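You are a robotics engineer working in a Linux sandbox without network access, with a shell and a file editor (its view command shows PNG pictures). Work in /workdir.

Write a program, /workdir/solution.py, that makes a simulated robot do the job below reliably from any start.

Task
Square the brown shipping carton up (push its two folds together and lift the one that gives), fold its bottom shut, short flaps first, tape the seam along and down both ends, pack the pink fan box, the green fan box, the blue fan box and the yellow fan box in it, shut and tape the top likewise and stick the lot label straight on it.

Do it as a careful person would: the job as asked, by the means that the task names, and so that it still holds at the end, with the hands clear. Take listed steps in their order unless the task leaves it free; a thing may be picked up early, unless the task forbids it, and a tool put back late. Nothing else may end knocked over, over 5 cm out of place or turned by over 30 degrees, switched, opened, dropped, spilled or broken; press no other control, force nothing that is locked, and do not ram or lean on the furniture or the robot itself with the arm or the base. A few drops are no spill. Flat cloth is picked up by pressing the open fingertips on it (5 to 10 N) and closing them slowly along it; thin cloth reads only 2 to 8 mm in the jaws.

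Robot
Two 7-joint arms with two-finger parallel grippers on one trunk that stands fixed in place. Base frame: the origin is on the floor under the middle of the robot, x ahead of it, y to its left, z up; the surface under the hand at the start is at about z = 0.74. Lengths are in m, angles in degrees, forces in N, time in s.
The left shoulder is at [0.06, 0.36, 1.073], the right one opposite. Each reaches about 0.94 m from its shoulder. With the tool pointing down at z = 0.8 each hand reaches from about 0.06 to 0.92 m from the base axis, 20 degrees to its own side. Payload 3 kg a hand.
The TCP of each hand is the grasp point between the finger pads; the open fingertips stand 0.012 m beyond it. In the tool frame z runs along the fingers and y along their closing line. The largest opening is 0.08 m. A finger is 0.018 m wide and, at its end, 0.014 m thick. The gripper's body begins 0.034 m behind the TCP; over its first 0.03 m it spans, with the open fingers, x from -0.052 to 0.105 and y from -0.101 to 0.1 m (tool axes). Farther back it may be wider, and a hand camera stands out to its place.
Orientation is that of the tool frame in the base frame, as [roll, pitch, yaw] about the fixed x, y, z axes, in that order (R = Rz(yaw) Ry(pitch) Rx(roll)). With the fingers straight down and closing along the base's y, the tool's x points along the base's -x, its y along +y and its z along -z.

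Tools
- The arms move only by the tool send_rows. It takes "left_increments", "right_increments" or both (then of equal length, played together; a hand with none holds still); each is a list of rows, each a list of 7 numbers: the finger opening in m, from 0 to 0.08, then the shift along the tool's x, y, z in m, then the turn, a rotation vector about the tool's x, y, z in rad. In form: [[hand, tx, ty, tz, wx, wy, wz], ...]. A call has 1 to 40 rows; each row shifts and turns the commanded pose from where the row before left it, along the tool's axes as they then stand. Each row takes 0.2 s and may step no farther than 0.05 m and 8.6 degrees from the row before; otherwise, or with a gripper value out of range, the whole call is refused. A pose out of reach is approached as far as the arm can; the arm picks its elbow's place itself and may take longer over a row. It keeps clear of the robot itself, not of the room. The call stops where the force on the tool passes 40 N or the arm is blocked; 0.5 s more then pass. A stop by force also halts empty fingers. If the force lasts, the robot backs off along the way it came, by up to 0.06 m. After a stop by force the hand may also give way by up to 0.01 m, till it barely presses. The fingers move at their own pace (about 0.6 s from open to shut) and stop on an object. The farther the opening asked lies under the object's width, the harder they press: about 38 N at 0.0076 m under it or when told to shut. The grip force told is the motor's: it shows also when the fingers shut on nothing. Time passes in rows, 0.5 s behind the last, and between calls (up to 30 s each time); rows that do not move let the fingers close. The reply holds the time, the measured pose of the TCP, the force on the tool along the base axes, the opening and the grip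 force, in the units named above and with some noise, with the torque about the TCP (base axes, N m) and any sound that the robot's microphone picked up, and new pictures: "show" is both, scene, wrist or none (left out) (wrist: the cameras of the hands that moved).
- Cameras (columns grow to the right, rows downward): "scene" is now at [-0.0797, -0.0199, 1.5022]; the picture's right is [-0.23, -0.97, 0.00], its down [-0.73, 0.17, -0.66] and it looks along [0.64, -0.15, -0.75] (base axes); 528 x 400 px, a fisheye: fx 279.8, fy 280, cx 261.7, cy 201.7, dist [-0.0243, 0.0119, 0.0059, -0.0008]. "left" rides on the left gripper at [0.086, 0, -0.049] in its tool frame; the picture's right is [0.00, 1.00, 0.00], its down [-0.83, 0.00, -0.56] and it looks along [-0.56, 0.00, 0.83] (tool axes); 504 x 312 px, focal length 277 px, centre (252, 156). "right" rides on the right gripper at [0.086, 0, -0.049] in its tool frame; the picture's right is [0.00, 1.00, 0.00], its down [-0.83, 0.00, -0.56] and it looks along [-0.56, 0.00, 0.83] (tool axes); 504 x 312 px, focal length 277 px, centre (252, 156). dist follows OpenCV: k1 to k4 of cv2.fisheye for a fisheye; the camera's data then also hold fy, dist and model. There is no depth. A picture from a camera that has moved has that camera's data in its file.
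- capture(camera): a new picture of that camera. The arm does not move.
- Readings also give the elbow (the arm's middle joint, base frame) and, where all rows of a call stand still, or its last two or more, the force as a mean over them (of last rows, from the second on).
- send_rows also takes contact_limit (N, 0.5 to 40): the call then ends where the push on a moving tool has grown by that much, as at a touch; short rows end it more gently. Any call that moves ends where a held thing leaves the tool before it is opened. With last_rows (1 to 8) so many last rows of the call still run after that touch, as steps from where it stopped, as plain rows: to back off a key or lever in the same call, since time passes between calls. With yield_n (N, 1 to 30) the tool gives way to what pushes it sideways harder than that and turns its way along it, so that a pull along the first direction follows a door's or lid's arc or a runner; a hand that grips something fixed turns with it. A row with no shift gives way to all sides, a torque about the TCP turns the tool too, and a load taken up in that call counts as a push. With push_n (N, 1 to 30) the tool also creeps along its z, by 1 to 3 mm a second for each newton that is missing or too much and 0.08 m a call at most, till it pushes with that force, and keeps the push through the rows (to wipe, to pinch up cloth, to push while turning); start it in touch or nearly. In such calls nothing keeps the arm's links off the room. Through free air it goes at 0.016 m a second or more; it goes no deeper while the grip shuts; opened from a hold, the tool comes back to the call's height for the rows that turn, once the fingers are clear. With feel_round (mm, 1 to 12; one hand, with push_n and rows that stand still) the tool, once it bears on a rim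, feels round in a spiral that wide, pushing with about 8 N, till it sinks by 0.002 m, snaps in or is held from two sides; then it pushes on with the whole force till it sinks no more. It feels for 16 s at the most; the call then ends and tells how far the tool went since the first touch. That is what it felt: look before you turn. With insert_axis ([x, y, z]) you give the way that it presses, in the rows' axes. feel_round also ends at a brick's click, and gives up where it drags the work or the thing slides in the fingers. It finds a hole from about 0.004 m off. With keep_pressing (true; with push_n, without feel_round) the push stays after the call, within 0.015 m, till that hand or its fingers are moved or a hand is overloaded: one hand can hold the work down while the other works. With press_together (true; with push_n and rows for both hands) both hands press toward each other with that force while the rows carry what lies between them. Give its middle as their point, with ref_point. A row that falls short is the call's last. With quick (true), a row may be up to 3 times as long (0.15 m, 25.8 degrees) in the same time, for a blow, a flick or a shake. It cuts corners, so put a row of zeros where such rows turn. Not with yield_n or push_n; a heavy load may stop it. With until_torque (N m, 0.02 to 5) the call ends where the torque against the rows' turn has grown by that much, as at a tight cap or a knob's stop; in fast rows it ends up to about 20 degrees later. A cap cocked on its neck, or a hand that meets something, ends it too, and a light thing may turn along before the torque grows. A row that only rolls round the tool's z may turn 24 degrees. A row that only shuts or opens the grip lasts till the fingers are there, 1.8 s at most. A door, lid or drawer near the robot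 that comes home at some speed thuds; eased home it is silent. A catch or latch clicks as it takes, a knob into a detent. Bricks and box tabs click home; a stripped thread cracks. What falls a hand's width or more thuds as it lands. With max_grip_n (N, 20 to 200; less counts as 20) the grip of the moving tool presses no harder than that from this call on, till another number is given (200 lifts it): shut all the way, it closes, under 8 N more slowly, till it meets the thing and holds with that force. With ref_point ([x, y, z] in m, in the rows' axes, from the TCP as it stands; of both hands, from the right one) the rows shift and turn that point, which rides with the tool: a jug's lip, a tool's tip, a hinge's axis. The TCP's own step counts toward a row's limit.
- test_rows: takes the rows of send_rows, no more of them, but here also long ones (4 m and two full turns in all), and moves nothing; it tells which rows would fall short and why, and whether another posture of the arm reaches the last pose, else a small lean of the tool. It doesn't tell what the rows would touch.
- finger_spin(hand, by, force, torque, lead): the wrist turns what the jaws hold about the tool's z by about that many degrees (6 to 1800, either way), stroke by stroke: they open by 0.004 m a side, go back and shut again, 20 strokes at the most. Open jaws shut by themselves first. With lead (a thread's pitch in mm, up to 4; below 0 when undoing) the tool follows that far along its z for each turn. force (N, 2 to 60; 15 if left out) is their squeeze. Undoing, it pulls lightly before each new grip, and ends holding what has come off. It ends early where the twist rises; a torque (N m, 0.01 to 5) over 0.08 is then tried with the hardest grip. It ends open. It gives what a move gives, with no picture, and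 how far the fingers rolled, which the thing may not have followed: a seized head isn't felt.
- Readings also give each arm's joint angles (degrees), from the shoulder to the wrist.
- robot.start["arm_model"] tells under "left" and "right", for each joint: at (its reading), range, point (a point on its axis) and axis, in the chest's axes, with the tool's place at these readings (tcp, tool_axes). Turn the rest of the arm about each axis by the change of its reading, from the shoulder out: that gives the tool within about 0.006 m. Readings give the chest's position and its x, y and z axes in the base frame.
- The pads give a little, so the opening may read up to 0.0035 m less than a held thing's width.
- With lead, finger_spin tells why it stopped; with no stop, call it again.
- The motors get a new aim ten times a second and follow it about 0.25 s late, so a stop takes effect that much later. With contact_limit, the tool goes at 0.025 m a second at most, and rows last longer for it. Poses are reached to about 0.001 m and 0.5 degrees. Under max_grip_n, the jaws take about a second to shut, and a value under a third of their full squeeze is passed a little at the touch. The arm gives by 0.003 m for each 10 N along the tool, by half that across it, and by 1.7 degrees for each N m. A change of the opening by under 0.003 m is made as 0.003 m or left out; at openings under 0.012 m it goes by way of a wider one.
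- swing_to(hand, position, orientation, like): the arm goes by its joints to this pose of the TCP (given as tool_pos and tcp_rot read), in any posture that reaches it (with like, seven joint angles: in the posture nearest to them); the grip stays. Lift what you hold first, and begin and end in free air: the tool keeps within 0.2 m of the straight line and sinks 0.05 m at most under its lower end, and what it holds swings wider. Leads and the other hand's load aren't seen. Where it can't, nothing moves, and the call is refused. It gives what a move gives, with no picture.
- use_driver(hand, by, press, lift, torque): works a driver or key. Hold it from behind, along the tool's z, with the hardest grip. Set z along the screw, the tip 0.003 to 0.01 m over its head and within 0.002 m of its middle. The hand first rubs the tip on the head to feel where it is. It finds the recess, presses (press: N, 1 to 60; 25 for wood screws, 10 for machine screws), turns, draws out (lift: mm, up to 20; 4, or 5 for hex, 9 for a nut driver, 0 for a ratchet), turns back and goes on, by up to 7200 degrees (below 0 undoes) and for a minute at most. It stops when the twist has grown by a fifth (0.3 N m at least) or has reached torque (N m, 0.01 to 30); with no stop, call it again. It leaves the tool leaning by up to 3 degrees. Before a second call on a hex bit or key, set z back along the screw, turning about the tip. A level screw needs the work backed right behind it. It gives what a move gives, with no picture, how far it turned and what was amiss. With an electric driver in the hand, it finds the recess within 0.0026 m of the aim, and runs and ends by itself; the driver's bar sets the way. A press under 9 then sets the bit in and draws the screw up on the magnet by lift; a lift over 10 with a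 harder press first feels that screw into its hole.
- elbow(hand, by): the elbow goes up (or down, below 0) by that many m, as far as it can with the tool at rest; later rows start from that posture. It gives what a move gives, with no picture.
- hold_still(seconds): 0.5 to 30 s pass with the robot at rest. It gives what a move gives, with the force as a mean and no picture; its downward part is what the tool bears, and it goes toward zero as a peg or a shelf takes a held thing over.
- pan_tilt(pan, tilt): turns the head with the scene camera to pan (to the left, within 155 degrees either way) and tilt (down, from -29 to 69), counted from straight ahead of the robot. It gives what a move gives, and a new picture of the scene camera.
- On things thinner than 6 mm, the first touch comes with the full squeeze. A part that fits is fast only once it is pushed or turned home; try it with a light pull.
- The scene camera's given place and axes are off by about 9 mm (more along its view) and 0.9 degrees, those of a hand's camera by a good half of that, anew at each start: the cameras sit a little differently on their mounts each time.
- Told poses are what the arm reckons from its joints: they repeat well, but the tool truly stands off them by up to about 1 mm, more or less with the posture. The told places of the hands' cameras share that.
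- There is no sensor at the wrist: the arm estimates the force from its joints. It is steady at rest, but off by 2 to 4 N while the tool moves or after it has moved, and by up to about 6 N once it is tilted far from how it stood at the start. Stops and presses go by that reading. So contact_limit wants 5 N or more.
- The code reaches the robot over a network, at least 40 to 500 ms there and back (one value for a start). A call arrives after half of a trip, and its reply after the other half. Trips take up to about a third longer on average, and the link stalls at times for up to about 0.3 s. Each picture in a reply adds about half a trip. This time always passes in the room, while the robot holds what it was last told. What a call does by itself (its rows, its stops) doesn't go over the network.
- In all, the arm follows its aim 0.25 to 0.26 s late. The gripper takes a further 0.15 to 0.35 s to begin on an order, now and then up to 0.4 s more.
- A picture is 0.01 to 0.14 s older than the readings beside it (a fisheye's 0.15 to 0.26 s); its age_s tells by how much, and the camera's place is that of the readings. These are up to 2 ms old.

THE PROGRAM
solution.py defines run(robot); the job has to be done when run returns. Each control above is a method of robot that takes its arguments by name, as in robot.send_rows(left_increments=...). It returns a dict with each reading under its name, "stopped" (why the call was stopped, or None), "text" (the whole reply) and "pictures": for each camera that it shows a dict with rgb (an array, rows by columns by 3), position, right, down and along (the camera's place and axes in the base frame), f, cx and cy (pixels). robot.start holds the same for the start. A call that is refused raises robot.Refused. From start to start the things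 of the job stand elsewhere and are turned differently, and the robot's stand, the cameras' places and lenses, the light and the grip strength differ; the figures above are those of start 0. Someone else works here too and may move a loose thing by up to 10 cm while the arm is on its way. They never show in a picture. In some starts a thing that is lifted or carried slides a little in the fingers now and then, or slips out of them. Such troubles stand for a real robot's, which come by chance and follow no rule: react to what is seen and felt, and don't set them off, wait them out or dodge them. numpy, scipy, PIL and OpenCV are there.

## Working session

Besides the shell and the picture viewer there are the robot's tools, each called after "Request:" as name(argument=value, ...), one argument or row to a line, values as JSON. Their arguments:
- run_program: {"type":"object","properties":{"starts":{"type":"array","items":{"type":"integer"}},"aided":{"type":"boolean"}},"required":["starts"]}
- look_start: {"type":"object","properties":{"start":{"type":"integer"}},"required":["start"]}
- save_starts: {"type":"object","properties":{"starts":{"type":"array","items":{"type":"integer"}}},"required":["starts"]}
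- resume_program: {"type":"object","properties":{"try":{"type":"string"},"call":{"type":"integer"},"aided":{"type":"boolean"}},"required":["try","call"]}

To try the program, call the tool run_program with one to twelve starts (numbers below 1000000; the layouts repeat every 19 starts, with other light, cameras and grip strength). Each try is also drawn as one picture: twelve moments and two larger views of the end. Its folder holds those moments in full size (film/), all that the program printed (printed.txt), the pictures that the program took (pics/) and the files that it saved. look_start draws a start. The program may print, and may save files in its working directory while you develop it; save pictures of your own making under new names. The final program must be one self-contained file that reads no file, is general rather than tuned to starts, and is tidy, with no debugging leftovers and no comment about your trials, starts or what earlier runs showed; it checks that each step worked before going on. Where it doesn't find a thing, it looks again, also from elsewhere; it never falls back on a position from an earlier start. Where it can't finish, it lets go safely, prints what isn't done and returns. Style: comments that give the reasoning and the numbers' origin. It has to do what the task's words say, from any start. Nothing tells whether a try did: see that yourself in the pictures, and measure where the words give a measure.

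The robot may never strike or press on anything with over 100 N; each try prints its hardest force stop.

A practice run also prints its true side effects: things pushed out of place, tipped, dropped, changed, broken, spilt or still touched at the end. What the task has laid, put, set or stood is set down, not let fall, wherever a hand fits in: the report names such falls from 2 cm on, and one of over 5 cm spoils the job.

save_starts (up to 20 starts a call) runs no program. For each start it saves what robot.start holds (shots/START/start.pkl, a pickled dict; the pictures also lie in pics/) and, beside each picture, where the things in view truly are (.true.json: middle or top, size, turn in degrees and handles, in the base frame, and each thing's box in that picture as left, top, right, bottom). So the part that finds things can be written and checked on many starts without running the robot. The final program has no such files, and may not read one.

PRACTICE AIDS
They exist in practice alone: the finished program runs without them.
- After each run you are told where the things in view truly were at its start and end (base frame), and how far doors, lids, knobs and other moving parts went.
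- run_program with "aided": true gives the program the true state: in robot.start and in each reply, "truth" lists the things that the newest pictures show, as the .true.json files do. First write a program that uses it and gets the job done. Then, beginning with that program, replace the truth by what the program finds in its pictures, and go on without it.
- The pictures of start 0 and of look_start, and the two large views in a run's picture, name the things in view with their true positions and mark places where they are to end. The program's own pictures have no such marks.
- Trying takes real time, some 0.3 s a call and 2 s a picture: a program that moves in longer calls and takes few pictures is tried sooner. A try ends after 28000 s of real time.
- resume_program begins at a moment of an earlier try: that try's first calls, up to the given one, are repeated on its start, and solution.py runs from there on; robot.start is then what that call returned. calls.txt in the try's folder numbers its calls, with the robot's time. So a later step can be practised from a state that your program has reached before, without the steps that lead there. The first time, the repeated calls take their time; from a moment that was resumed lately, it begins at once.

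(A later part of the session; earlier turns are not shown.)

```bash
cd /workdir && sed -n 1,340p src/g_job.py
```

```text
# ---------------------------------------------------------------- the job

GOOD_MATCH = 0.5  # a rightly placed shape finds edges under 0.7 to 1 of its outline, a wrong one under far less
OPEN, FOLDED, SHUT = (0, 0, 0, 0), (88, 50, 88, 50), (90, 90, 90, 90)
# For each box in turn: the end it goes to, where it is set down, and where its inner side is then pushed to.
PLACES = ((-1, 0.027, 0.07), (1, 0.027, 0.07), (-1, 0.027, 0.024), (1, 0.022, None))
# Each hand sees its half of the table from three sides: the point looked at, and the headings.
VIEWS = {"left": ((0.54, 0.08, TABLE), (-170, -80, 30)), "right": ((0.54, -0.35, TABLE), (170, 80, -30))}


def apart(spot, other):
    """How far two spots differ; a turn counts as the way of a point 0.1 out."""
    return np.linalg.norm((spot - other)[:2]) + 0.1 * abs(math.radians(wrap(spot[2] - other[2])))


def aligned(spot, like):
    """The spot of a thing that looks the same from both ends, with the heading nearer to that of another."""
    return np.append(spot[:2], like[2] + wrap(spot[2] - like[2], 180))


def within_reach(hand, pose):
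    """A pose in free air, drawn towards the shoulder till the arm reaches it at ease."""
    inward = heading(bearing(SHOULDER[hand] - pose.position))
    poses = [pose.moved(inward * distance) for distance in np.arange(0, 0.25, 0.02)]
    return next((near for near in poses if posture(hand, near.position, near.R)[1] >= MARGIN), pose)


def both(make, *keys):
    """The two hands' paths through the poses `make(side, *key)`."""
    return {hand: [make(side, *key) for key in keys] for hand, side in SIDE.items()}


def found(thing):
    return thing.match > GOOD_MATCH and thing.evidence >= 12


class Job:
    def __init__(self, robot):
        self.rig = Rig(robot)
        self.table = self.carton = self.gun = self.label = self.leaflet = self.work = None  # spots
        self.boxes = {}  # the spots of the fan boxes that are still on the table
        self.stance, self.skew, self.flaps = None, 0, OPEN  # the flat carton has no stance
        self.pictures = []  # those of the latest look

    # ------------------------------------------------------------ getting about

    def rise(self, *hands):
        low = {hand: within_reach(hand, self.rig.aim[hand].raised(CLEAR_Z))
               for hand in hands if self.rig.aim[hand].position[2] < CLEAR_Z - 0.005}
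        if low:
            self.rig.move(**low)

    def fly(self, wrist=None, **paths):
        """Up, through free air and down to the start of each hand's path, and along it.

        `wrist` is a wish for the angle of the last joint.
        """
        self.rise(*paths)
        for hand, path in paths.items():
            pose = path if isinstance(path, Pose) else path[0]
            options = postures(hand, pose.position, pose.R)
            if not options:
                raise Trouble(f"the {hand} arm cannot reach {pose.position.round(2)}")
            joints, _ = options[0] if wrist is None else min(options, key=lambda option: abs(option[0][6] - wrist))
            self.rig.swing(hand, within_reach(hand, pose.raised(max(CLEAR_Z, pose.position[2]))), joints)
        self.rig.move(**paths)

    def park(self, *hands):
        away = {hand: PARK[hand] for hand in hands if np.linalg.norm(self.rig.aim[hand].position - PARK[hand].position) > 0.005}
        if away:
            self.fly(**away)

    def let_go(self):
        """After trouble the hands draw back along their fingers and go to their parking places."""
        for hand in HANDS:
            with contextlib.suppress(Trouble):
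                pose = self.rig.aim[hand] = self.rig.pose(hand)
                if pose.position[2] < CLEAR_Z - 0.005:
                    self.rig.move(**{hand: pose.moved(Z * 0.01 - pose.R[:, 2] * 0.03)}, step=0.01, loose=True)
                    self.rise(hand)
        for hand in HANDS:
            with contextlib.suppress(Trouble):
                self.park(hand)

    # ------------------------------------------------------------ looking

    def outlooks(self):
        """Pictures of the table from one place after another, for as long as they are asked for."""
        self.park(*HANDS)
        yield self.rig.picture("scene")
        for hand, (target, yaws) in VIEWS.items():
            for yaw in yaws:
                self.fly(**{hand: gaze(np.array(target), yaw, 0.48)})
                yield self.rig.picture(hand)
            self.park(hand)

    def locate(self, what, finder, pictures=()):
        """Searches the whole table for a thing, in the given pictures and then in new ones."""
        for picture in itertools.chain(pictures, self.outlooks()):
            with contextlib.suppress(Trouble):
                thing = finder(picture, self.table)
                fit([thing], [picture])
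                if found(thing):
                    self.park(*HANDS)
                    return thing
        raise Trouble(f"{what} was not found")

    def locate_box(self, colour, pictures=()):
        return self.locate(f"the {colour} fan box", partial(find_box, colour), pictures)

    def refit(self, thing, *cameras, steps=(0.02, 0.02, 10), variants=((),)):
        """Fits a thing to new pictures. Someone may have moved it by 0.1 m, so the search starts all round."""
        self.pictures = [self.rig.picture(name) for name in cameras]
        shifts = (0, -0.04, 0.04, -0.08, 0.08)
        guesses = [(*shifted(thing.spot, along, left), *more) for along in shifts for left in shifts for more in variants]
        search(thing, self.pictures, guesses, steps)
        fit([thing], self.pictures)
        return found(thing)

    def survey(self):
        """Finds everything, and learns how the cameras sit on their mounts from seeing it all from many sides."""
        self.rig.call("pan_tilt", pan=-12, tilt=48)
        pictures = list(self.outlooks())
        self.table = find_table(pictures[0])
        carton = self.locate("the flat carton", find_flat_carton, pictures)
        gun, label = self.locate("the tape gun", find_gun, pictures), self.locate("the label", find_label, pictures)
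        boxes = [self.locate_box(colour, pictures) for colour in BOX_COLOURS]
        if crease_side(carton.spot, pictures[:1]) < 0:
            carton.values[2] += 180
        fit([carton, gun, label, *boxes], pictures, (0.03, 0.02, 0.008, 0.004), list(self.rig.cameras.values()))
        self.table = find_table(pictures[0])
        leaflet = find_leaflet(pictures[0], self.table)
        fit([leaflet], pictures[:1])
        self.carton, self.gun, self.label, self.leaflet = carton.spot, gun.spot, label.spot, leaflet.spot
        self.carton[2] = 85 + wrap(self.carton[2] - 85)
        self.boxes = {box.colour: box.spot for box in boxes}

    def carton_shape(self):
        if self.stance is None:
            return lying("card", FLAT_CARTON, self.carton)
        return made_up(self.stance, self.carton, self.flaps, self.skew)

    def measure(self):
        """Looks at the carton with the head and from beyond both ends, and takes its spot, skew and flaps from that."""
        flat = self.stance is None
        for turn in (0, -30, 30):
            carton = self.carton_shape()
            self.fly(**{hand: watching(side, (*self.carton[:2], (85 if flat else self.carton[2]) + turn), 0.8 if flat else 0.87)
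                        for hand, side in SIDE.items()})
            steps = (0.02, 0.02, 10) if flat else (0.02, 0.02, 10, 0 if self.stance.shut else 8, 20, 20, 20, 20)
            skews = [(skew,) for skew in (0, 25, 50, 70, 85)] if self.stance == TUBE else [()]  # it may have sunk back
            if self.refit(carton, "scene", *HANDS, steps=steps, variants=skews):
                break
        else:
            if not flat:
                raise Trouble("the carton does not stand as it should")
            carton = self.locate("the flat carton", find_flat_carton)
        self.carton = aligned(carton.spot, self.carton)
        if not flat:
            self.skew, self.flaps = carton.values[3], np.minimum(carton.values[4:], 90)

    def confirm(self):
        """A last look before the hands touch the carton."""
        carton = self.carton_shape()
        if self.refit(carton, "scene", *HANDS) and apart(carton.spot, self.carton) > 0.015:
            self.carton = carton.spot
            raise Trouble("the carton has been moved")

    # ------------------------------------------------------------ making room

    def fixed_blocks(self):
        """What has to stay where it is."""
        return feeder_blocks(self.label) + leaflet_blocks(self.leaflet) + gun_blocks(self.gun)

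    def blocks_around(self, colour):
        """All that lies on the table but one box."""
        others = [box_block(spot) for other, spot in self.boxes.items() if other != colour]
        return self.fixed_blocks() + others + [carton_block(self.carton, self.stance)]

    def pick_box(self, colour, choose):
        """Grips a fan box as `choose(spot)` says, looking at it from above and again just before the fingers go round it."""
        rig = self.rig
        for _ in range(6):
            grip = choose(self.boxes[colour])
            self.fly(left=on_box(self.boxes[colour], grip).raised(0.9))
            for z in (0.9, 0.815):
                spot = self.boxes[colour]
                rig.move(left=[on_box(spot, grip).raised(rig.aim["left"].position[2]), on_box(spot, grip).raised(z)])
                box = lying(colour, FAN_BOX, spot)
                seen = self.refit(box, "left")
                self.boxes[colour] = aligned((box if seen else self.locate_box(colour)).spot, spot)
                if not seen or apart(self.boxes[colour], spot) > 0.012:
                    break
            else:
                pose = on_box(self.boxes[colour], grip)
                with contextlib.suppress(Touched):
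                    rig.move(left=[pose.raised(0.81), pose], step=0.005, contact_limit=10)
                    if 0.033 < rig.grip("left", 0, 20) < 0.049:  # the box is 0.045 wide, or 0.038 on its side
                        return grip
                    rig.grip("left", pose.opening)
        raise Trouble(f"the {colour} fan box could not be picked up")

    def carry_box(self, pose):
        """Lifts the box to the pose's height and takes it there, turning the way that the wrist's last joint allows."""
        rig = self.rig
        start = rig.aim["left"].raised(max(pose.position[2], 0.87))
        rig.move(left=[rig.aim["left"].raised(min(0.87, start.position[2])), within_reach("left", start)], step=0.02)
        joints, _ = posture("left", pose.position, pose.R)
        if joints is None:
            raise Trouble(f"the left arm cannot reach {pose.position.round(2)}")
        change = joints - rig.joints("left")
        middle = between(rig.aim["left"], pose, 0.5)._replace(R=rot(Z, (change[6] - change[0] - change[2]) / 2) @ start.R)
        rig.move(left=[middle.opened(0), pose.opened(0)], step=0.03)
        if rig.opening("left") < 0.03:
            raise Dropped("the box has slipped out")

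    def set_box_down(self, spot, grip):
        pose = on_box(spot, grip)
        self.carry_box(pose.raised(0.87))
        self.rig.move(left=pose.opened(0).raised(0.83))
        with contextlib.suppress(Touched):  # a box that has slid in the fingers meets the table sooner
            self.rig.move(left=pose.opened(0), step=0.005, contact_limit=8)
        self.rig.grip("left", pose.opening)
        self.rise("left")

    def slide_box(self, colour):
        """Draws a box out of a tight place with a fingertip on its top."""
        pose, shift = plan_slide(self.boxes[colour], self.table, self.blocks_around(colour))
        self.fly(left=[pose.raised(0.9), pose.moved(Z * 0.02)])
        self.rig.move(left=[pose, pose.moved(shift), pose.moved(shift + Z * 0.02)], step=0.005)

    def move_box(self, colour, taken):
        """Works towards a box lying clear of the spheres `taken`, where it is easy to pick up for packing."""
        blocks, goals = self.blocks_around(colour), []

        def choose(spot):
            grip = plan_grip(spot, OTHER_GRIPS, blocks)
            goals.append(plan_box_place(spot, grip, taken, self.table, blocks))
            return grip

        try:
            grip = self.pick_box(colour, choose)
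            self.set_box_down(goals[-1], grip)
        except NoRoom:
            self.slide_box(colour)
        except Dropped:
            print(f"The {colour} fan box slipped out of the fingers.")

    def locate_boxes(self):
        self.park(*HANDS)
        scene = self.rig.picture("scene")
        self.boxes = {colour: self.locate_box(colour, [scene]).spot for colour in self.boxes}

    def clear_away(self, *uses):
        """Moves the boxes that are in the way of some uses of space, beginning with the outermost."""
        taken = np.concatenate([filled(use)[0] for use in uses])
        for _ in range(9):
            self.locate_boxes()
            in_the_way = [colour for colour, spot in self.boxes.items() if gap(taken, [box_block(spot)]) < ROOM]
            if not in_the_way:
                return
            self.move_box(max(in_the_way, key=lambda colour: self.boxes[colour][1]), taken)
        raise Trouble("the fan boxes could not be cleared away")

    def drag(self, goal, top):
        """Slides the carton to a spot, with both hands pressing on it down to a height."""
        def hands(*shares, z=top):
            return {hand: [dragging(hand, drag_points(self.carton, goal, share)[hand] + Z * z) for share in shares] for hand in HANDS}

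        self.fly(**hands(0, z=top + 0.025))
        self.confirm()
        self.rig.move(**hands(0), step=0.004)
        self.rig.move(**hands(*np.linspace(0, 1, 2 + int(abs(goal[2] - self.carton[2]) / 5))[1:]), step=0.008)
        self.rig.move(**hands(1, z=top + 0.025), step=0.01)
        self.carton = goal
        self.measure()

    def make_room(self):
        """Chooses where to work, clears that of boxes and brings the flat carton to where it can be squared up."""
        blocks = self.fixed_blocks()
        self.work = plan_work(self.table, self.label, blocks)
        for _ in range(5):
            goal = plan_squaring(self.carton, self.work, self.table, blocks)
            way = [goal] if apart(goal, self.carton) < 0.008 else plan_drag(self.carton, goal, self.table, blocks)
            swept = [flat_rims(a + (b - a) * share) for a, b in zip(way, way[1:]) for share in np.linspace(0.2, 1, 5)]
            self.clear_away(*swept, *squaring_uses(goal, self.work), *work_uses(self.work))
            if len(way) == 1:
                return
            self.drag(way[1], 0.7455)  # 0.003 to 0.007 into the card, which the arms' give makes 9 to 19 N
        raise Trouble("the flat carton could not be brought to a free place")

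    # ------------------------------------------------------------ squaring and turning

    def square_up(self):
        """The creases spring back by some 45 degrees, so the walls are bent to 135, or farther if that was too little."""
        if self.stance is None:
            self.make_room()
        bend = 135
        for _ in range(4):
            if self.stance and self.skew < 5:
                return
            self.raise_fold(bend)
            if self.skew < 20:
                bend = min(155, bend + self.skew)
        raise Trouble("the carton does not stay square")

    def raise_fold(self, bend):
        """Pushes the two folds together and lifts the right one, which gives; a leaning tube is taken up where it stands."""
        rig, start, flat = self.rig, 0, self.carton
        if self.stance:
            start = 90 - self.skew
            flat = shifted(self.carton, END_WALL / 2 * cosd(start) - lower_wall(start))

        def folds(*keys):
            return both(raising, *[(flat, *key) for key in keys])

        self.fly(**folds((start, -0.014, 0.1), (start, -0.012, 0.025)))
        self.confirm()
        rig.move(**folds((start, -0.008)), step=0.005)
        self.carton, self.stance, self.skew = shifted(flat, lower_wall(RAISED)), TUBE, 0
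        # 0.009 of squeeze from each side is about 23 N, enough to start the buckling; less holds the fold later.
        rig.move(**folds((start, np.interp(start, (10, 25, 76), (0.009, 0.004, 0)))), step=0.002)
        way = ((4, 0.009), (10, 0.009), (15, 0.006), (25, 0.004), (40, 0.003), (50, 0.002), (60, 0.002), (RAISED, 0.002),
               (76, 0), (82, 0), (90, 0), (102, 0))
        rig.move(**folds(*[key for key in way if key[0] > start]), step=0.004)
        rig.move(left=[raising(1, flat, 102, -out, up) for out, up in ((0.02, 0.01), (0.05, 0.1), (0.13, 0.25))], step=0.02)
        rig.move(right=[leaning_over(flat, a) for a in np.linspace(102, bend, 6)], step=0.005)
        rig.wait(6)
        rig.move(right=[leaning_over(flat, a, 0.1775) for a in np.linspace(bend, 90, 6)] + [leaning_over(flat, 80, 0.2145)], step=0.006)
        self.measure()

    def turn(self, turn):
        """Takes the carton between the hands by its end walls and turns its near side up."""
        if self.stance == turn.after:
            return
        rig, start, goal = self.rig, self.carton, landing(turn, self.work)
        self.clear_away(*turn_uses(turn, start, goal, turn.tilt), *work_uses(self.work))
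        first, last = turn_grips(turn, start, goal)
```

```bash
cd /workdir && sed -n 340,700p src/g_job.py; cat dbg.py dev.py ex.py ed.py lq.sh
```

```text
        first, last = turn_grips(turn, start, goal)

        def high(point, z=TURN_Z):
            return np.append(point[:2], z)

        self.fly(**both(at_end, (high(first, CLEAR_Z), start[2], -90, 0.19), (high(first), start[2], -90, 0.15), (first, start[2], -90, 0.14)))
        self.confirm()
        rig.move(**both(at_end, (first, start[2], -90, 0.131)), step=0.005)
        free = rig.force("left") - rig.force("right")
        # Each hand is sent 0.006 into its wall, which the arms' give makes about 13 N.
        rig.move(**both(at_end, (first, start[2], -90, 0.1175)), step=0.003)
        if (rig.force("left") - rig.force("right") - free) @ heading(start[2]) / 2 < 6:
            raise Trouble("the hands did not feel the carton between them")
        rig.move(**both(at_end, (first + Z * 0.02, start[2], -90, 0.1175)), step=0.01)
        turning = [(high(first + (last - first) * share), start[2] + (goal[2] - start[2]) * share, 90 * share - 90, 0.1175)
                   for share in np.linspace(0, 1, 19)]
        rig.move(**both(at_end, *turning, (last + Z * 0.035, goal[2], 0, 0.1175)), step=0.02)
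        rig.move(**both(at_end, *[(last + Z * 0.035 * (1 - share), goal[2], 0, 0.1175, 6 + (turn.tilt - 6) * min(1, share * 1.15))
                                  for share in np.linspace(0, 1, 13)[1:]]), step=0.003)
        rig.move(**both(at_end, (last, goal[2], 0, 0.13, turn.tilt)), step=0.004)
        self.carton, self.stance, self.flaps = goal, turn.after, OPEN
        rig.move(**both(at_end, (last, goal[2], 0, 0.145, turn.tilt), (high(last, 1.0), goal[2], 0, 0.16, turn.tilt),
                        (high(last, CLEAR_Z), goal[2], 0, 0.2, 30)))
        self.measure()

    # ------------------------------------------------------------ flaps

    def fold_short_flaps(self):
        """A flap springs back by about 49 degrees, so each is held at 136, deep in the empty carton."""
        def keys(*pairs):
            return both(on_short_flap, *[(self.carton, *pair) for pair in pairs])

        self.fly(**keys((-0.02, 0.17), (-0.015, 0.1)))
        self.confirm()
        self.rig.move(**keys((-0.015, 0.07), (0, 0.07), (0.025, 0.063), (0.045, 0.048), (0.057, 0.025), (0.06, 0.002)), step=0.008)
        deep = (0.06, -0.03), (0.05, -0.033), (0.042, -0.036), (0.036, -0.038)
        self.rig.move(**keys(*deep), step=0.004)
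        self.rig.wait(12)
        self.rig.move(**keys(*deep[-2::-1], (0.06, 0.01)), step=0.006)
        self.rig.move(**keys((0.06, 0.06), (0.03, 0.15)))
        self.flaps = (85, 0, 85, 0)
        self.measure()
        if min(self.flaps[::2]) < 60:
            raise Trouble("a short flap has not stayed down")

    def long_flap_path(self, side, *keys):
        return [on_long_flap(side, self.carton, self.stance, *key) for key in keys]

    def fly_over_long_flaps(self, angles):
        """Each hand comes from its own end to above its long flap, which stands at an angle."""
        poses = {hand: on_long_flap(SIDE[hand], self.carton, self.stance, angle, off=0.02) for hand, angle in zip(HANDS, angles)}
        self.fly(**{hand: pose.moved(Z * 0.16 + heading(self.carton[2]) * 0.12 * SIDE[hand]) for hand, pose in poses.items()})
        return {hand: [pose.moved(Z * 0.1), pose] for hand, pose in poses.items()}

    def release_long_flaps(self):
        """After a while under the fingers the flaps stay at about 50 degrees, low enough for one hand to press both."""
        self.rig.wait(10)
        _, e, f = axes(self.carton)
        self.rig.move(**{hand: [self.rig.aim[hand].moved(Z * 0.1 - f * 0.03 * side + e * out * side) for out in (0, 0.12)]
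                         for hand, side in SIDE.items()}, step=0.015)
        self.flaps = FOLDED
        self.measure()
        if min(self.flaps[::2]) < 60 or min(self.flaps[1::2]) < 40:
            raise Trouble("the flaps have not stayed folded")

    def fold_long_flaps(self):
        self.rig.move(**self.fly_over_long_flaps((0, 0)))
        keys = [(angle,) for angle in range(0, 61, 10)] + [(angle, 0.047) for angle in (66, 75, 84)]
        self.rig.move(**{hand: self.long_flap_path(side, *keys) for hand, side in SIDE.items()}, step=0.008)
        self.release_long_flaps()

    def fold_short_top_flaps(self):
        """The boxes leave no room to overbend the short flaps. So one finger of each hand holds its short flap down
        while the other draws the far long flap over both; that flap then keeps them down.
        """
        rig = self.rig

        def corners(*keys):
            return both(at_corner, *[(self.carton, *key) for key in keys])

        self.fly(**corners((-0.08, 0.2, 0.023, -25), (-0.03, 0.1, 0.023, -25), (-0.015, 0.05, 0.023, -25)))
        self.confirm()
        short = (0, 0.05), (0.02, 0.045), (0.024, 0.03), (0.024, 0.01), (0.024, -0.008)
        rig.move(**corners(*[(*pair, 0.023, -25) for pair in short]), step=0.005)
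        rig.move(**corners(*[(0.024, -0.008, 0.023, -25 - 18 * min(1, 2 * share), 0.08 - 0.06 * share)
                             for share in np.linspace(0, 1, 16)[1:]]), loose=True)
        # The far finger, 0.034 from the near one's back, now stays put on its flap while the near one slips out.
        height, across = 0.034 * sind(43) - 0.008, 0.034 * cosd(43) + 0.023
        rig.move(**corners(*[(0.024, height, across, -43 + 36 * min(1, 1.6 * share), 0.02 + 0.044 * share, True)
                             for share in np.linspace(0, 1, 13)[1:]]), loose=True)
        rig.move(**corners((0.024, 0.004, across - 0.003, -7, 0.064, True)), step=0.003, loose=True)
        rig.wait(6)
        away = (0.024, 0.03, 0.055), (0, 0.08, 0.06), (-0.05, 0.15, 0.05), (-0.08, 0.22, 0.05)
        rig.move(**corners(*[(*key, -7, 0.064, True) for key in away]), step=0.01, loose=True)
        self.flaps = (88, 0, 88, 49)
        self.measure()
        if min(self.flaps[::2]) < 60 or self.flaps[3] < 35:
            raise Trouble("the short flaps have not stayed down")

    def fold_long_top_flaps(self):
        """The right hand presses the far flap home and so holds the carton against the push on the near one."""
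        rig, descents = self.rig, self.fly_over_long_flaps((0, 30))
        rig.move(right=descents["right"])
        rig.move(right=self.long_flap_path(-1, (35,), (50,), (60,), (66, 0.05), (75, 0.05), (85, 0.05), (90, 0.05, -0.006)), step=0.008)
        rig.move(left=descents["left"])
        keys = [(angle,) for angle in range(0, 61, 10)] + [(angle, 0.047) for angle in (66, 75, 86)]
        rig.move(left=self.long_flap_path(1, *keys), step=0.008)
        self.release_long_flaps()

    # ------------------------------------------------------------ tape

    def pick_gun(self):
        """Grips the handle loosely, lets the gun swing nose down in the jaws, and then grips it hard."""
        rig = self.rig
        for _ in range(5):
            self.fly(right=pivoting(self.gun, NOMINAL_HOLD, 0).opened(0.05).raised(0.92))
            for z in (0.92, 0.815):
                spot = self.gun
                pose = pivoting(spot, NOMINAL_HOLD, 0).opened(0.05)
                rig.move(right=[pose.raised(rig.aim["right"].position[2]), pose.raised(z)])
                gun = lying("gun", GUN + Z * GUN_Z, spot)
                seen = self.refit(gun, "right", "scene")
                self.gun = (gun if seen else self.locate("the tape gun", find_gun)).spot
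                if not seen or apart(self.gun, spot) > 0.012:
                    break
            else:
                pose = pivoting(self.gun, NOMINAL_HOLD, 0).opened(0.05)
                with contextlib.suppress(Touched):
                    rig.move(right=[pose.raised(0.81), pose], step=0.005, contact_limit=10)
                    if 0.016 < rig.grip("right", 0, 20) < 0.028:  # the handle is 0.022 wide
                        rig.move(right=[pivoting(self.gun, NOMINAL_HOLD, pitch) for pitch in np.linspace(0, NOMINAL_HOLD[0], 14)[1:]], step=0.012)
                        rig.grip("right", 0)
                        return
                    rig.grip("right", 0.05)
        raise Trouble("the tape gun could not be picked up")

    def measure_hold(self, hold):
        rig = self.rig
        self.fly(left=watching(1, self.carton))
        before = dict(rig.aim)
        rig.move(**SHOWING, step=0.03)
        gun, pictures = carried("gun", GUN, rig.pose("right"), gun_holding, hold, (6, 0.006, 0.004)), [rig.picture("left")]
        rig.move(**before, step=0.03)
        search(gun, pictures, [(hold[0] + turn, *hold[1:]) for turn in range(-20, 21, 5)], (3, 0.006, 0))
        fit([gun], pictures, (0.008, 0.005, 0.003))
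        if not found(gun):
            raise Trouble("the tape gun does not sit in the hand as it should")
        return gun.values

    def return_gun(self, hold):
        rig = self.rig
        upright = pivoting(self.gun, hold, hold[0])
        rig.move(right=[upright.moved(Z * 0.1), upright.moved(Z * 0.02)], step=0.03)
        rig.move(right=upright.moved(Z * 0.002), step=0.004)
        rig.grip("right", 0, 20)
        rig.move(right=[pivoting(self.gun, hold, pitch) for pitch in np.linspace(hold[0], 0, 14)[1:]], step=0.012, loose=True)
        rig.grip("right", 0.05)
        self.rise("right")

    def run_tape(self, hold):
        """Up the left end, along the seam and down the right end, while the left hand holds the flaps and the carton."""
        rig, radius = self.rig, ROLLER_RADIUS
        gun, holder = partial(rolling, self.carton, self.stance, hold), partial(holding, self.carton, self.stance)
        wall = HALF_LENGTH + radius
        # With its last joint near -175 the left wrist bulges away from the gun.
        self.fly(left=standing_by(self.carton, self.stance), wrist=-175)
        rig.move(right=gun_approach(self.carton, self.stance, hold), step=0.03)
        rig.move(left=holder(0.06, yaw=50), step=0.02)
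        rig.move(left=[holder(-0.008, yaw=50), holder(-0.014)], step=0.005, turn=3)
        rig.move(right=[gun(wall, -LEFT_LEG, -80, 0, 6.3), gun(wall, -0.006, -80, 0, 6.3)], step=0.005)
        # The card's edge is soft, so the roller cuts the corner.
        rig.move(right=[gun(HALF_LENGTH - 0.008 * sind(a) + radius * cosd(a), radius * sind(a) - 0.006 * cosd(a), -80, a, 5.8)
                        for a in range(10, 91, 10)] + [gun(0.075, radius, -80, 90, 5.8)], step=0.004)
        rig.move(left=[holder(0.02), standing_by(self.carton, self.stance)], step=0.02)
        # The gun lies back on the way, so that the roller can get round the second corner.
        rig.move(right=[gun(0.075 - 0.187 * share, radius, 42 * share - 80, 90, 5.8) for share in np.linspace(0, 1, 8)[1:]], step=0.006)
        rig.move(left=holder(0.02, 0.02), step=0.02)
        rig.move(left=holder(-0.016, 0.02), step=0.004)
        rig.move(right=[gun(-0.132, -0.001, -38), gun(-0.145, 0, -38), gun(-0.14, -0.012, -38)], step=0.003)
        rig.move(right=[gun(-wall, -0.014, -38, 180, 9), gun(-wall, -RIGHT_LEG, -38, 180, 9)], step=0.005)
        rig.move(right=gun(-wall - 0.09, -RIGHT_LEG, -38), step=0.008)  # the tape tears on the blade
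        rig.move(right=gun_approach(self.carton, self.stance, hold)[0], left=holder(0.03, 0.02))

    def tape(self):
        self.park("right")
        self.pick_gun()
        hold = NOMINAL_HOLD
        try:
            self.rig.move(right=self.rig.aim["right"].moved(Z * 0.06), step=0.015)
            self.rig.move(right=gun_approach(self.carton, self.stance, hold)[0], step=0.025)
            hold = self.measure_hold(hold)
            self.run_tape(hold)
            hold = self.measure_hold(hold)
        finally:
            self.return_gun(hold)
        self.flaps = SHUT
        self.measure()
        if min(self.flaps) < 78 or not is_taped(self.carton, LEVELS[self.stance][2], self.pictures):
            raise Trouble("the tape does not hold the seam")

    # ------------------------------------------------------------ packing

    def packed(self):
        """The colours that the left hand sees inside the carton, from above it."""
        self.fly(left=inside(self.carton, 1.02, 0, opening=0.08))
        picture = self.rig.picture("left")
        floor = grid(self.carton, np.arange(-0.115, 0.116, 0.005), np.arange(-0.08, 0.081, 0.005), 0.785)
        # A box's top covers 230 of these points; print and shadows take up to half of them.
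        return [colour for colour in BOX_COLOURS if picture.sample(picture.mask(colour) * picture.clear, floor).sum() > 40]

    def pack(self, colour):
        """The first two boxes go to the ends, the others between them."""
        if colour not in self.boxes:
            return
        for _ in range(6):
            self.locate_boxes()
            try:
                grip = self.pick_box(colour, lambda spot: plan_grip(spot, PACKING_GRIPS, self.blocks_around(colour)))
                self.lay_in(colour, grip, *PLACES[-len(self.boxes)])
            except NoRoom:
                self.move_box(colour, rims(self.carton_shape().quads()))
                continue
            except Dropped:
                print(f"The {colour} fan box slipped out of the fingers.")
            if colour in self.packed():
                del self.boxes[colour]
                return self.measure()
        raise Trouble(f"the {colour} fan box could not be packed")

    def lay_in(self, colour, grip, side, along, pushed_to):
        rig = self.rig

        def at(z, along, roll=0, opening=0.0, across=0.027):
            return inside(self.carton, z, side * along, across, side * roll, opening)

        self.carry_box(at(0.99, 0.014, 13))
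        box = carried(colour, FAN_BOX, rig.pose("left"), box_holding, (grip[1], grip[3], 0), (0.01, 0.005, 8))
        fit([box], [rig.picture("left")])
        # Box and hand share the 0.17 between the long walls only if it is held 0.009 to 0.045 beyond its middle.
        if found(box) and not (0.011 < box.values[0] < 0.043 and abs(box.values[2]) < 12):
            return self.set_box_down(self.boxes[colour], grip)
        # The hand's body is nearly as long as the carton, so it gets off the middle only by leaning.
        rig.move(left=at(0.84, 0.014, 13), step=0.012)
        with contextlib.suppress(Touched):
            rig.move(left=[at(0.825, along, 13), at(0.783, along, 13)], step=0.005, contact_limit=10)
        rig.grip("left", 0.058)
        rig.move(left=[at(0.815, along - 0.005, 13, 0.058), at(0.83, 0, 0, 0.058)], step=0.008)
        if pushed_to:  # the fingers go down shut beside the box and push it by opening
            opening = min(0.08, 2 * pushed_to)
            shift = pushed_to - 0.002 - opening / 2
            rig.grip("left", 0)
            with contextlib.suppress(Touched):
                rig.move(left=[at(0.82, -0.012), at(0.777, -0.012, across=0.024)], step=0.005, contact_limit=10)
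                rig.move(left=[at(0.777, shift * share - 0.012, 0, opening * share, 0.024) for share in (*np.linspace(0.1, 1, 10), 1, 1)], loose=True)
            rig.move(left=at(0.8, shift - 0.018, 0, opening - 0.01), step=0.01, loose=True)
        rig.move(left=at(1.0, 0, 0, None), step=0.03)

    # ------------------------------------------------------------ the label

    def peel_label(self):
        rig = self.rig
        for _ in range(3):
            self.fly(left=gaze(np.append(self.label[:2], LABEL_Z), self.label[2], 0.34, 15))
            label = lying("white", LABEL, self.label)
            seen = self.refit(label, "left", "scene")
            self.label = aligned((label if seen else self.locate("the label", find_label)).spot, self.label)
            if seen:
                break
        goal = plan_labelling(self.carton, self.label, self.table, self.fixed_blocks())
        if goal is not self.carton:
            self.drag(goal, LEVELS[UPRIGHT][2] - 0.003)
        self.park("right")
        self.fly(left=[peeling(self.label, -0.035, 0.04).moved(Z * 0.12), peeling(self.label, -0.035, 0.04).moved(Z * 0.03)])
        rig.move(left=[peeling(self.label, pulled, 0.04) for pulled in (-0.035, 0)], step=0.005, contact_limit=10)
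        rig.grip("left", 0)
        rig.move(left=[peeling(self.label, pulled) for pulled in (0.02, 0.06, 0.115)], step=0.004)
        rig.move(left=rig.aim["left"].moved(Z * 0.06 - heading(self.label[2]) * 0.03), step=0.01)

    def stick_label(self):
        """The left hand lays the hanging end on and pays the label out; the right one dabs it down."""
        self.peel_label()
        rig, lay, dab = self.rig, partial(laying, self.carton), partial(dabbing, self.carton)
        self.fly(left=lay(0, 0.181), right=dab(-0.1, 0.1))
        rig.move(left=lay(0, 0.096), step=0.02)
        # The fingertips stay 0.099, the label's free length, from where its end has come down.
        way = (-0.0105, 0.0874), (-0.001, 0.076), (0.007, 0.0655), (0.0145, 0.055), (0.021, 0.045), (0.026, 0.032), (0.031, 0.028)
        rig.move(left=[lay(*key) for key in way], step=0.004)
        rig.move(right=[dab(-0.08, 0.04), dab(-0.052, 0.012)], step=0.02)
        rig.move(right=[dab(-0.052, -0.003), dab(-0.052, 0.005), dab(-0.03, 0.005), dab(-0.03, -0.003)], step=0.003)
        rig.grip("left", 0.014)
        rig.move(left=[lay(0.055, 0.028, 0.014), lay(0.09, 0.03, 0.014)], step=0.003)
        rig.move(left=lay(0.2, 0.15, 0.014))
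        for along in (-0.01, 0.01, 0.03, 0.045):
            rig.move(right=[rig.aim["right"].moved(Z * 0.015), dab(along, 0.012), dab(along, -0.003)], step=0.005)
        self.measure()
        label = lying("white", LABEL + Z * (LEVELS[UPRIGHT][2] - LABEL_Z), shifted(self.carton, 0, -LABEL_ACROSS))
        fit([label], self.pictures)
        if not found(label) or abs(label.spot[2] - self.carton[2]) > 5:
            raise Trouble("the label does not lie straight on the carton")

    def attempt(self, step):
        """Does a step; after trouble the hands let go, the carton is looked at anew and the step is begun again."""
        for tries_left in (3, 2, 1, 0):
            try:
                if tries_left < 3 and self.carton is not None:
                    self.measure()
                return step()
            except (Trouble, self.rig.robot.Refused) as trouble:
                self.let_go()
                if not tries_left:
                    raise Trouble(trouble) from None
                print(f"Trying again because {trouble}.")

    def steps(self):
        return [("look at the table", self.survey), ("square the carton up", self.square_up),
                ("stand it bottom up", partial(self.turn, TURNS[0])), ("fold the short bottom flaps", self.fold_short_flaps),
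                ("fold the long bottom flaps", self.fold_long_flaps), ("tape the bottom", self.tape),
                ("lay it on its side", partial(self.turn, TURNS[1])), ("stand it upright", partial(self.turn, TURNS[2])),
                *[(f"pack the {colour} fan box", partial(self.pack, colour)) for colour in BOX_COLOURS],
                ("fold the short top flaps", self.fold_short_top_flaps), ("fold the long top flaps", self.fold_long_top_flaps),
                ("tape the top", self.tape), ("stick the label on", self.stick_label),
                ("clear the hands", partial(self.park, *HANDS))]


def run(robot):
    job = Job(robot)
    steps = job.steps()
    for i, (_, step) in enumerate(steps):
        try:
            job.attempt(step)
        except Trouble as trouble:
            print(f"Stopped because {trouble}. Not done: " + "; ".join(name for name, _ in steps[i:]) + ".")
            return


# ---- development only
import sys, pickle, os, base64, traceback, time
np.set_printoptions(precision=4, suppress=True, linewidth=200)
_log = None
def LOG(*a):
    print(*a, file=_log, flush=True)
_n = [0]
def _wrap(cls, name):
    def deco(f):
        orig = getattr(cls, name); setattr(cls, name, lambda self, *a, **k: f(orig, self, *a, **k))
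    return deco
def _truth(rig):
    t = rig.readings.get('truth') or []
    return {x['name']: x for x in (t['things'] if isinstance(t, dict) else t)}
_T = {}; _P = [0]
@_wrap(Rig, 'picture')
def _(orig, self, name):
    p = orig(self, name); R = self.readings
    tag = f"p{_n[0]:03d}_{name}"; _n[0] += 1
    pickle.dump(dict(name=name, data=p.data, joints={h: self.joints(h) for h in HANDS}, opening={h: self.opening(h) for h in HANDS},
                     pose={h: tuple(self.pose(h)) for h in HANDS}, truth=R.get('truth'), clock=R['clock'],
                     cams={n: (c.cast, c.error.copy()) for n, c in self.cameras.items()}), open(tag + '.pkl', 'wb'))
    _P[0] = self.pose('right'); p.tag = tag; _T.update(_truth(self))
    return p
@_wrap(Rig, 'call')
def _(orig, self, control, **k):
    try: r = orig(self, control, **k)
    except self.robot.Refused as e:
        LOG('  REFUSED', control, e); raise
    if control != 'capture':
        fr = [f for f in traceback.extract_stack() if f.name not in ('_', '<lambda>', 'move', 'go', 'swing', 'call', 'grip', 'wait')][-2:]
        hs = [h for h in HANDS if h + '_increments' in k or k.get('hand') == h or control == 'hold_still']
        LOG(f"  {r['clock']:.1f} {control[:5]} {fr[0].name}>{fr[1].name}:{fr[1].lineno}", *[f"{h[0].upper()} {np.round(r[h + '_tool_pos'], 3)} F{np.round(r[h + '_contact_force']).astype(int)} o{r[h + '_opening']:.3f} J{np.round(r[h + '_joint angles']).astype(int)}" for h in hs],
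            str(r.get('heard', ''))[:60], 'STOP ' + r['stopped'] if r['stopped'] else '', *[f'SHORT {key} {r[key]}' for key in r if 'out of reach' in key])
    return r
_fit = fit
def fit(things, pictures, *a, **k):
    _fit(things, pictures, *a, **k)
    for t in things:
        name = {'card': 'brown shipping carton', 'gun': 'red tape gun', 'white': 'lot label'}.get(t.colour, t.colour + ' fan box'); T = _T.get(name, {})
        extra = ' '.join(f"{''.join(w[0] for w in n[22:].split())}={x['now']}" for n, x in sorted(_T.items()) if 'now' in x and t.colour == 'card')
        if t.colour == 'gun' and len(t.values) == 3 and t.spread[0] > 1 and T:
            P = _P[0]; c, h = (np.array(T['centre']) - P.position) @ P.R, (np.array(T['handles'][0]) - P.position) @ P.R
            a = math.degrees(math.atan2((c - h)[2], -(c - h)[0])); m = -(rot(Y, -a) @ down(0) @ c)
            extra = f'TRUEHOLD {a:.1f} {m[0]:.4f} {m[2]:.4f}'
        LOG('FIT', t.colour, [getattr(p, 'tag', '')[:6] for p in pictures][:3], t.values.round(4), f'm{t.match:.2f} n{t.evidence}', '| true', T.get('centre'), T.get('yaw'), T.get('tilt'), extra)
@_wrap(Job, 'let_go')
def _(orig, self):
    LOG('LETGO', traceback.format_exc().strip().splitlines()[-1][-200:], [f'{f.name}:{f.lineno}' for f in traceback.extract_tb(sys.exc_info()[2])][1:4]); orig(self)
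def run(robot):
    global _log
    _log = open('log.txt', 'w')
    job = Job(robot); steps = job.steps(); first = 0
    if RESUME:
        first, state, cams, aims = pickle.loads(base64.b64decode(RESUME))
        job.__dict__.update(state); job.stance = job.stance and Stance(*job.stance)
        for n, (cast, error) in cams.items(): job.rig.cameras[n].cast, job.rig.cameras[n].error = cast, error
        for h in HANDS: job.rig.aim[h] = job.rig.aim[h].opened(aims[h])
    for i, (name, step) in enumerate(steps):
        if i < first: continue
        pickle.dump((job.rig.readings['clock'], (i, {k: tuple(v) if isinstance(v, Stance) else v for k, v in job.__dict__.items() if k not in ('rig', 'pictures')}, {n: (c.cast, c.error) for n, c in job.rig.cameras.items()}, {h: job.rig.aim[h].opening for h in HANDS})), open(f'state{i}.pkl', 'wb'))
        if i >= UNTIL: break
        LOG('STEP', i, name, job.rig.readings['clock'], 'cpu', round(time.process_time()), 'carton', job.carton, 'work', job.work)
        try: job.attempt(step) if hasattr(job, 'attempt') else step()
        except Trouble as e:
            LOG('TROUBLE', e); print('TROUBLE in', i, name, ':', e)
            return
    print('all steps done', job.rig.readings['clock'])
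#!/usr/bin/env python
"""dev.py [until] [run_dir step]: builds solution.py with the development wrapper"""
import sys,subprocess,pickle,base64,re
subprocess.run('./mk.sh',cwd='/workdir')
a=sys.argv[1:]; until=int(a[0]) if a else 99; res=None
if len(a)>1:
    clock,st=pickle.load(open(f'/workdir/runs/{a[1]}/state{a[2]}.pkl','rb')); res=base64.b64encode(pickle.dumps(st)).decode()
    L=[l.split() for l in open(f'/workdir/runs/{a[1]}/calls.txt') if l[0].isdigit()]
    print('call',min(L,key=lambda l:abs(float(l[1])-clock)),clock)
open('/workdir/solution.py','w').write(open('/workdir/S.py').read()+open('/workdir/dbg.py').read()+f'\nRESUME={res!r}\nUNTIL={until}\n')
#!/usr/bin/env python
"""ex.py file [run_dir step]: solution.py = S + dbg + an experiment (defines exp(job))"""
import sys,subprocess
subprocess.run(['./dev.py','99',*sys.argv[2:]],cwd='/workdir')
s=open('/workdir/solution.py').read()
s=s.replace("    for i, (name, step) in enumerate(steps):\n        if i < first","    LOG('STEP 0'); return exp(job)\n    for i, (name, step) in enumerate(steps):\n        if i < first")
open('/workdir/solution.py','w').write(s+'\n'+open(sys.argv[1]).read())
def sub(p,*pairs):
    p='/workdir/src/'+p+'.py'; s=open(p).read()
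    for a,b in zip(pairs[::2],pairs[1::2]):
        assert s.count(a)>=1,(p,a); s=s.replace(a,b)
    open(p,'w').write(s)
def cut(p,a,b,new):
    p='/workdir/src/'+p+'.py'; s=open(p).read(); i=s.index(a); j=s.index(b,i) if b else len(s)
    open(p,'w').write(s[:i]+new+s[j:])
#!/bin/bash
# lq.sh run step [width]: the log without joints and box fits
./lg.sh $1 $2 400 | sed 's/ J\[[^]]*\]//g; s/ | true/ |/; s/^ //; s/ (the readings.*//' | grep -v "^FIT \(pink\|green\|blue\|yellow\) \['p..._s'\]" | grep -v '^\(File\|~\|\^\|raise\|try\|self\.\|hold =\)' | sed -E 's/ [a-z_]+>/ /; s/\b(bbf|btf|fbf|ftf|lbf|ltf|rbf|rtf|rw|bw)=-?0\.[0-9] //g' | cut -c1-${3:-200}
```

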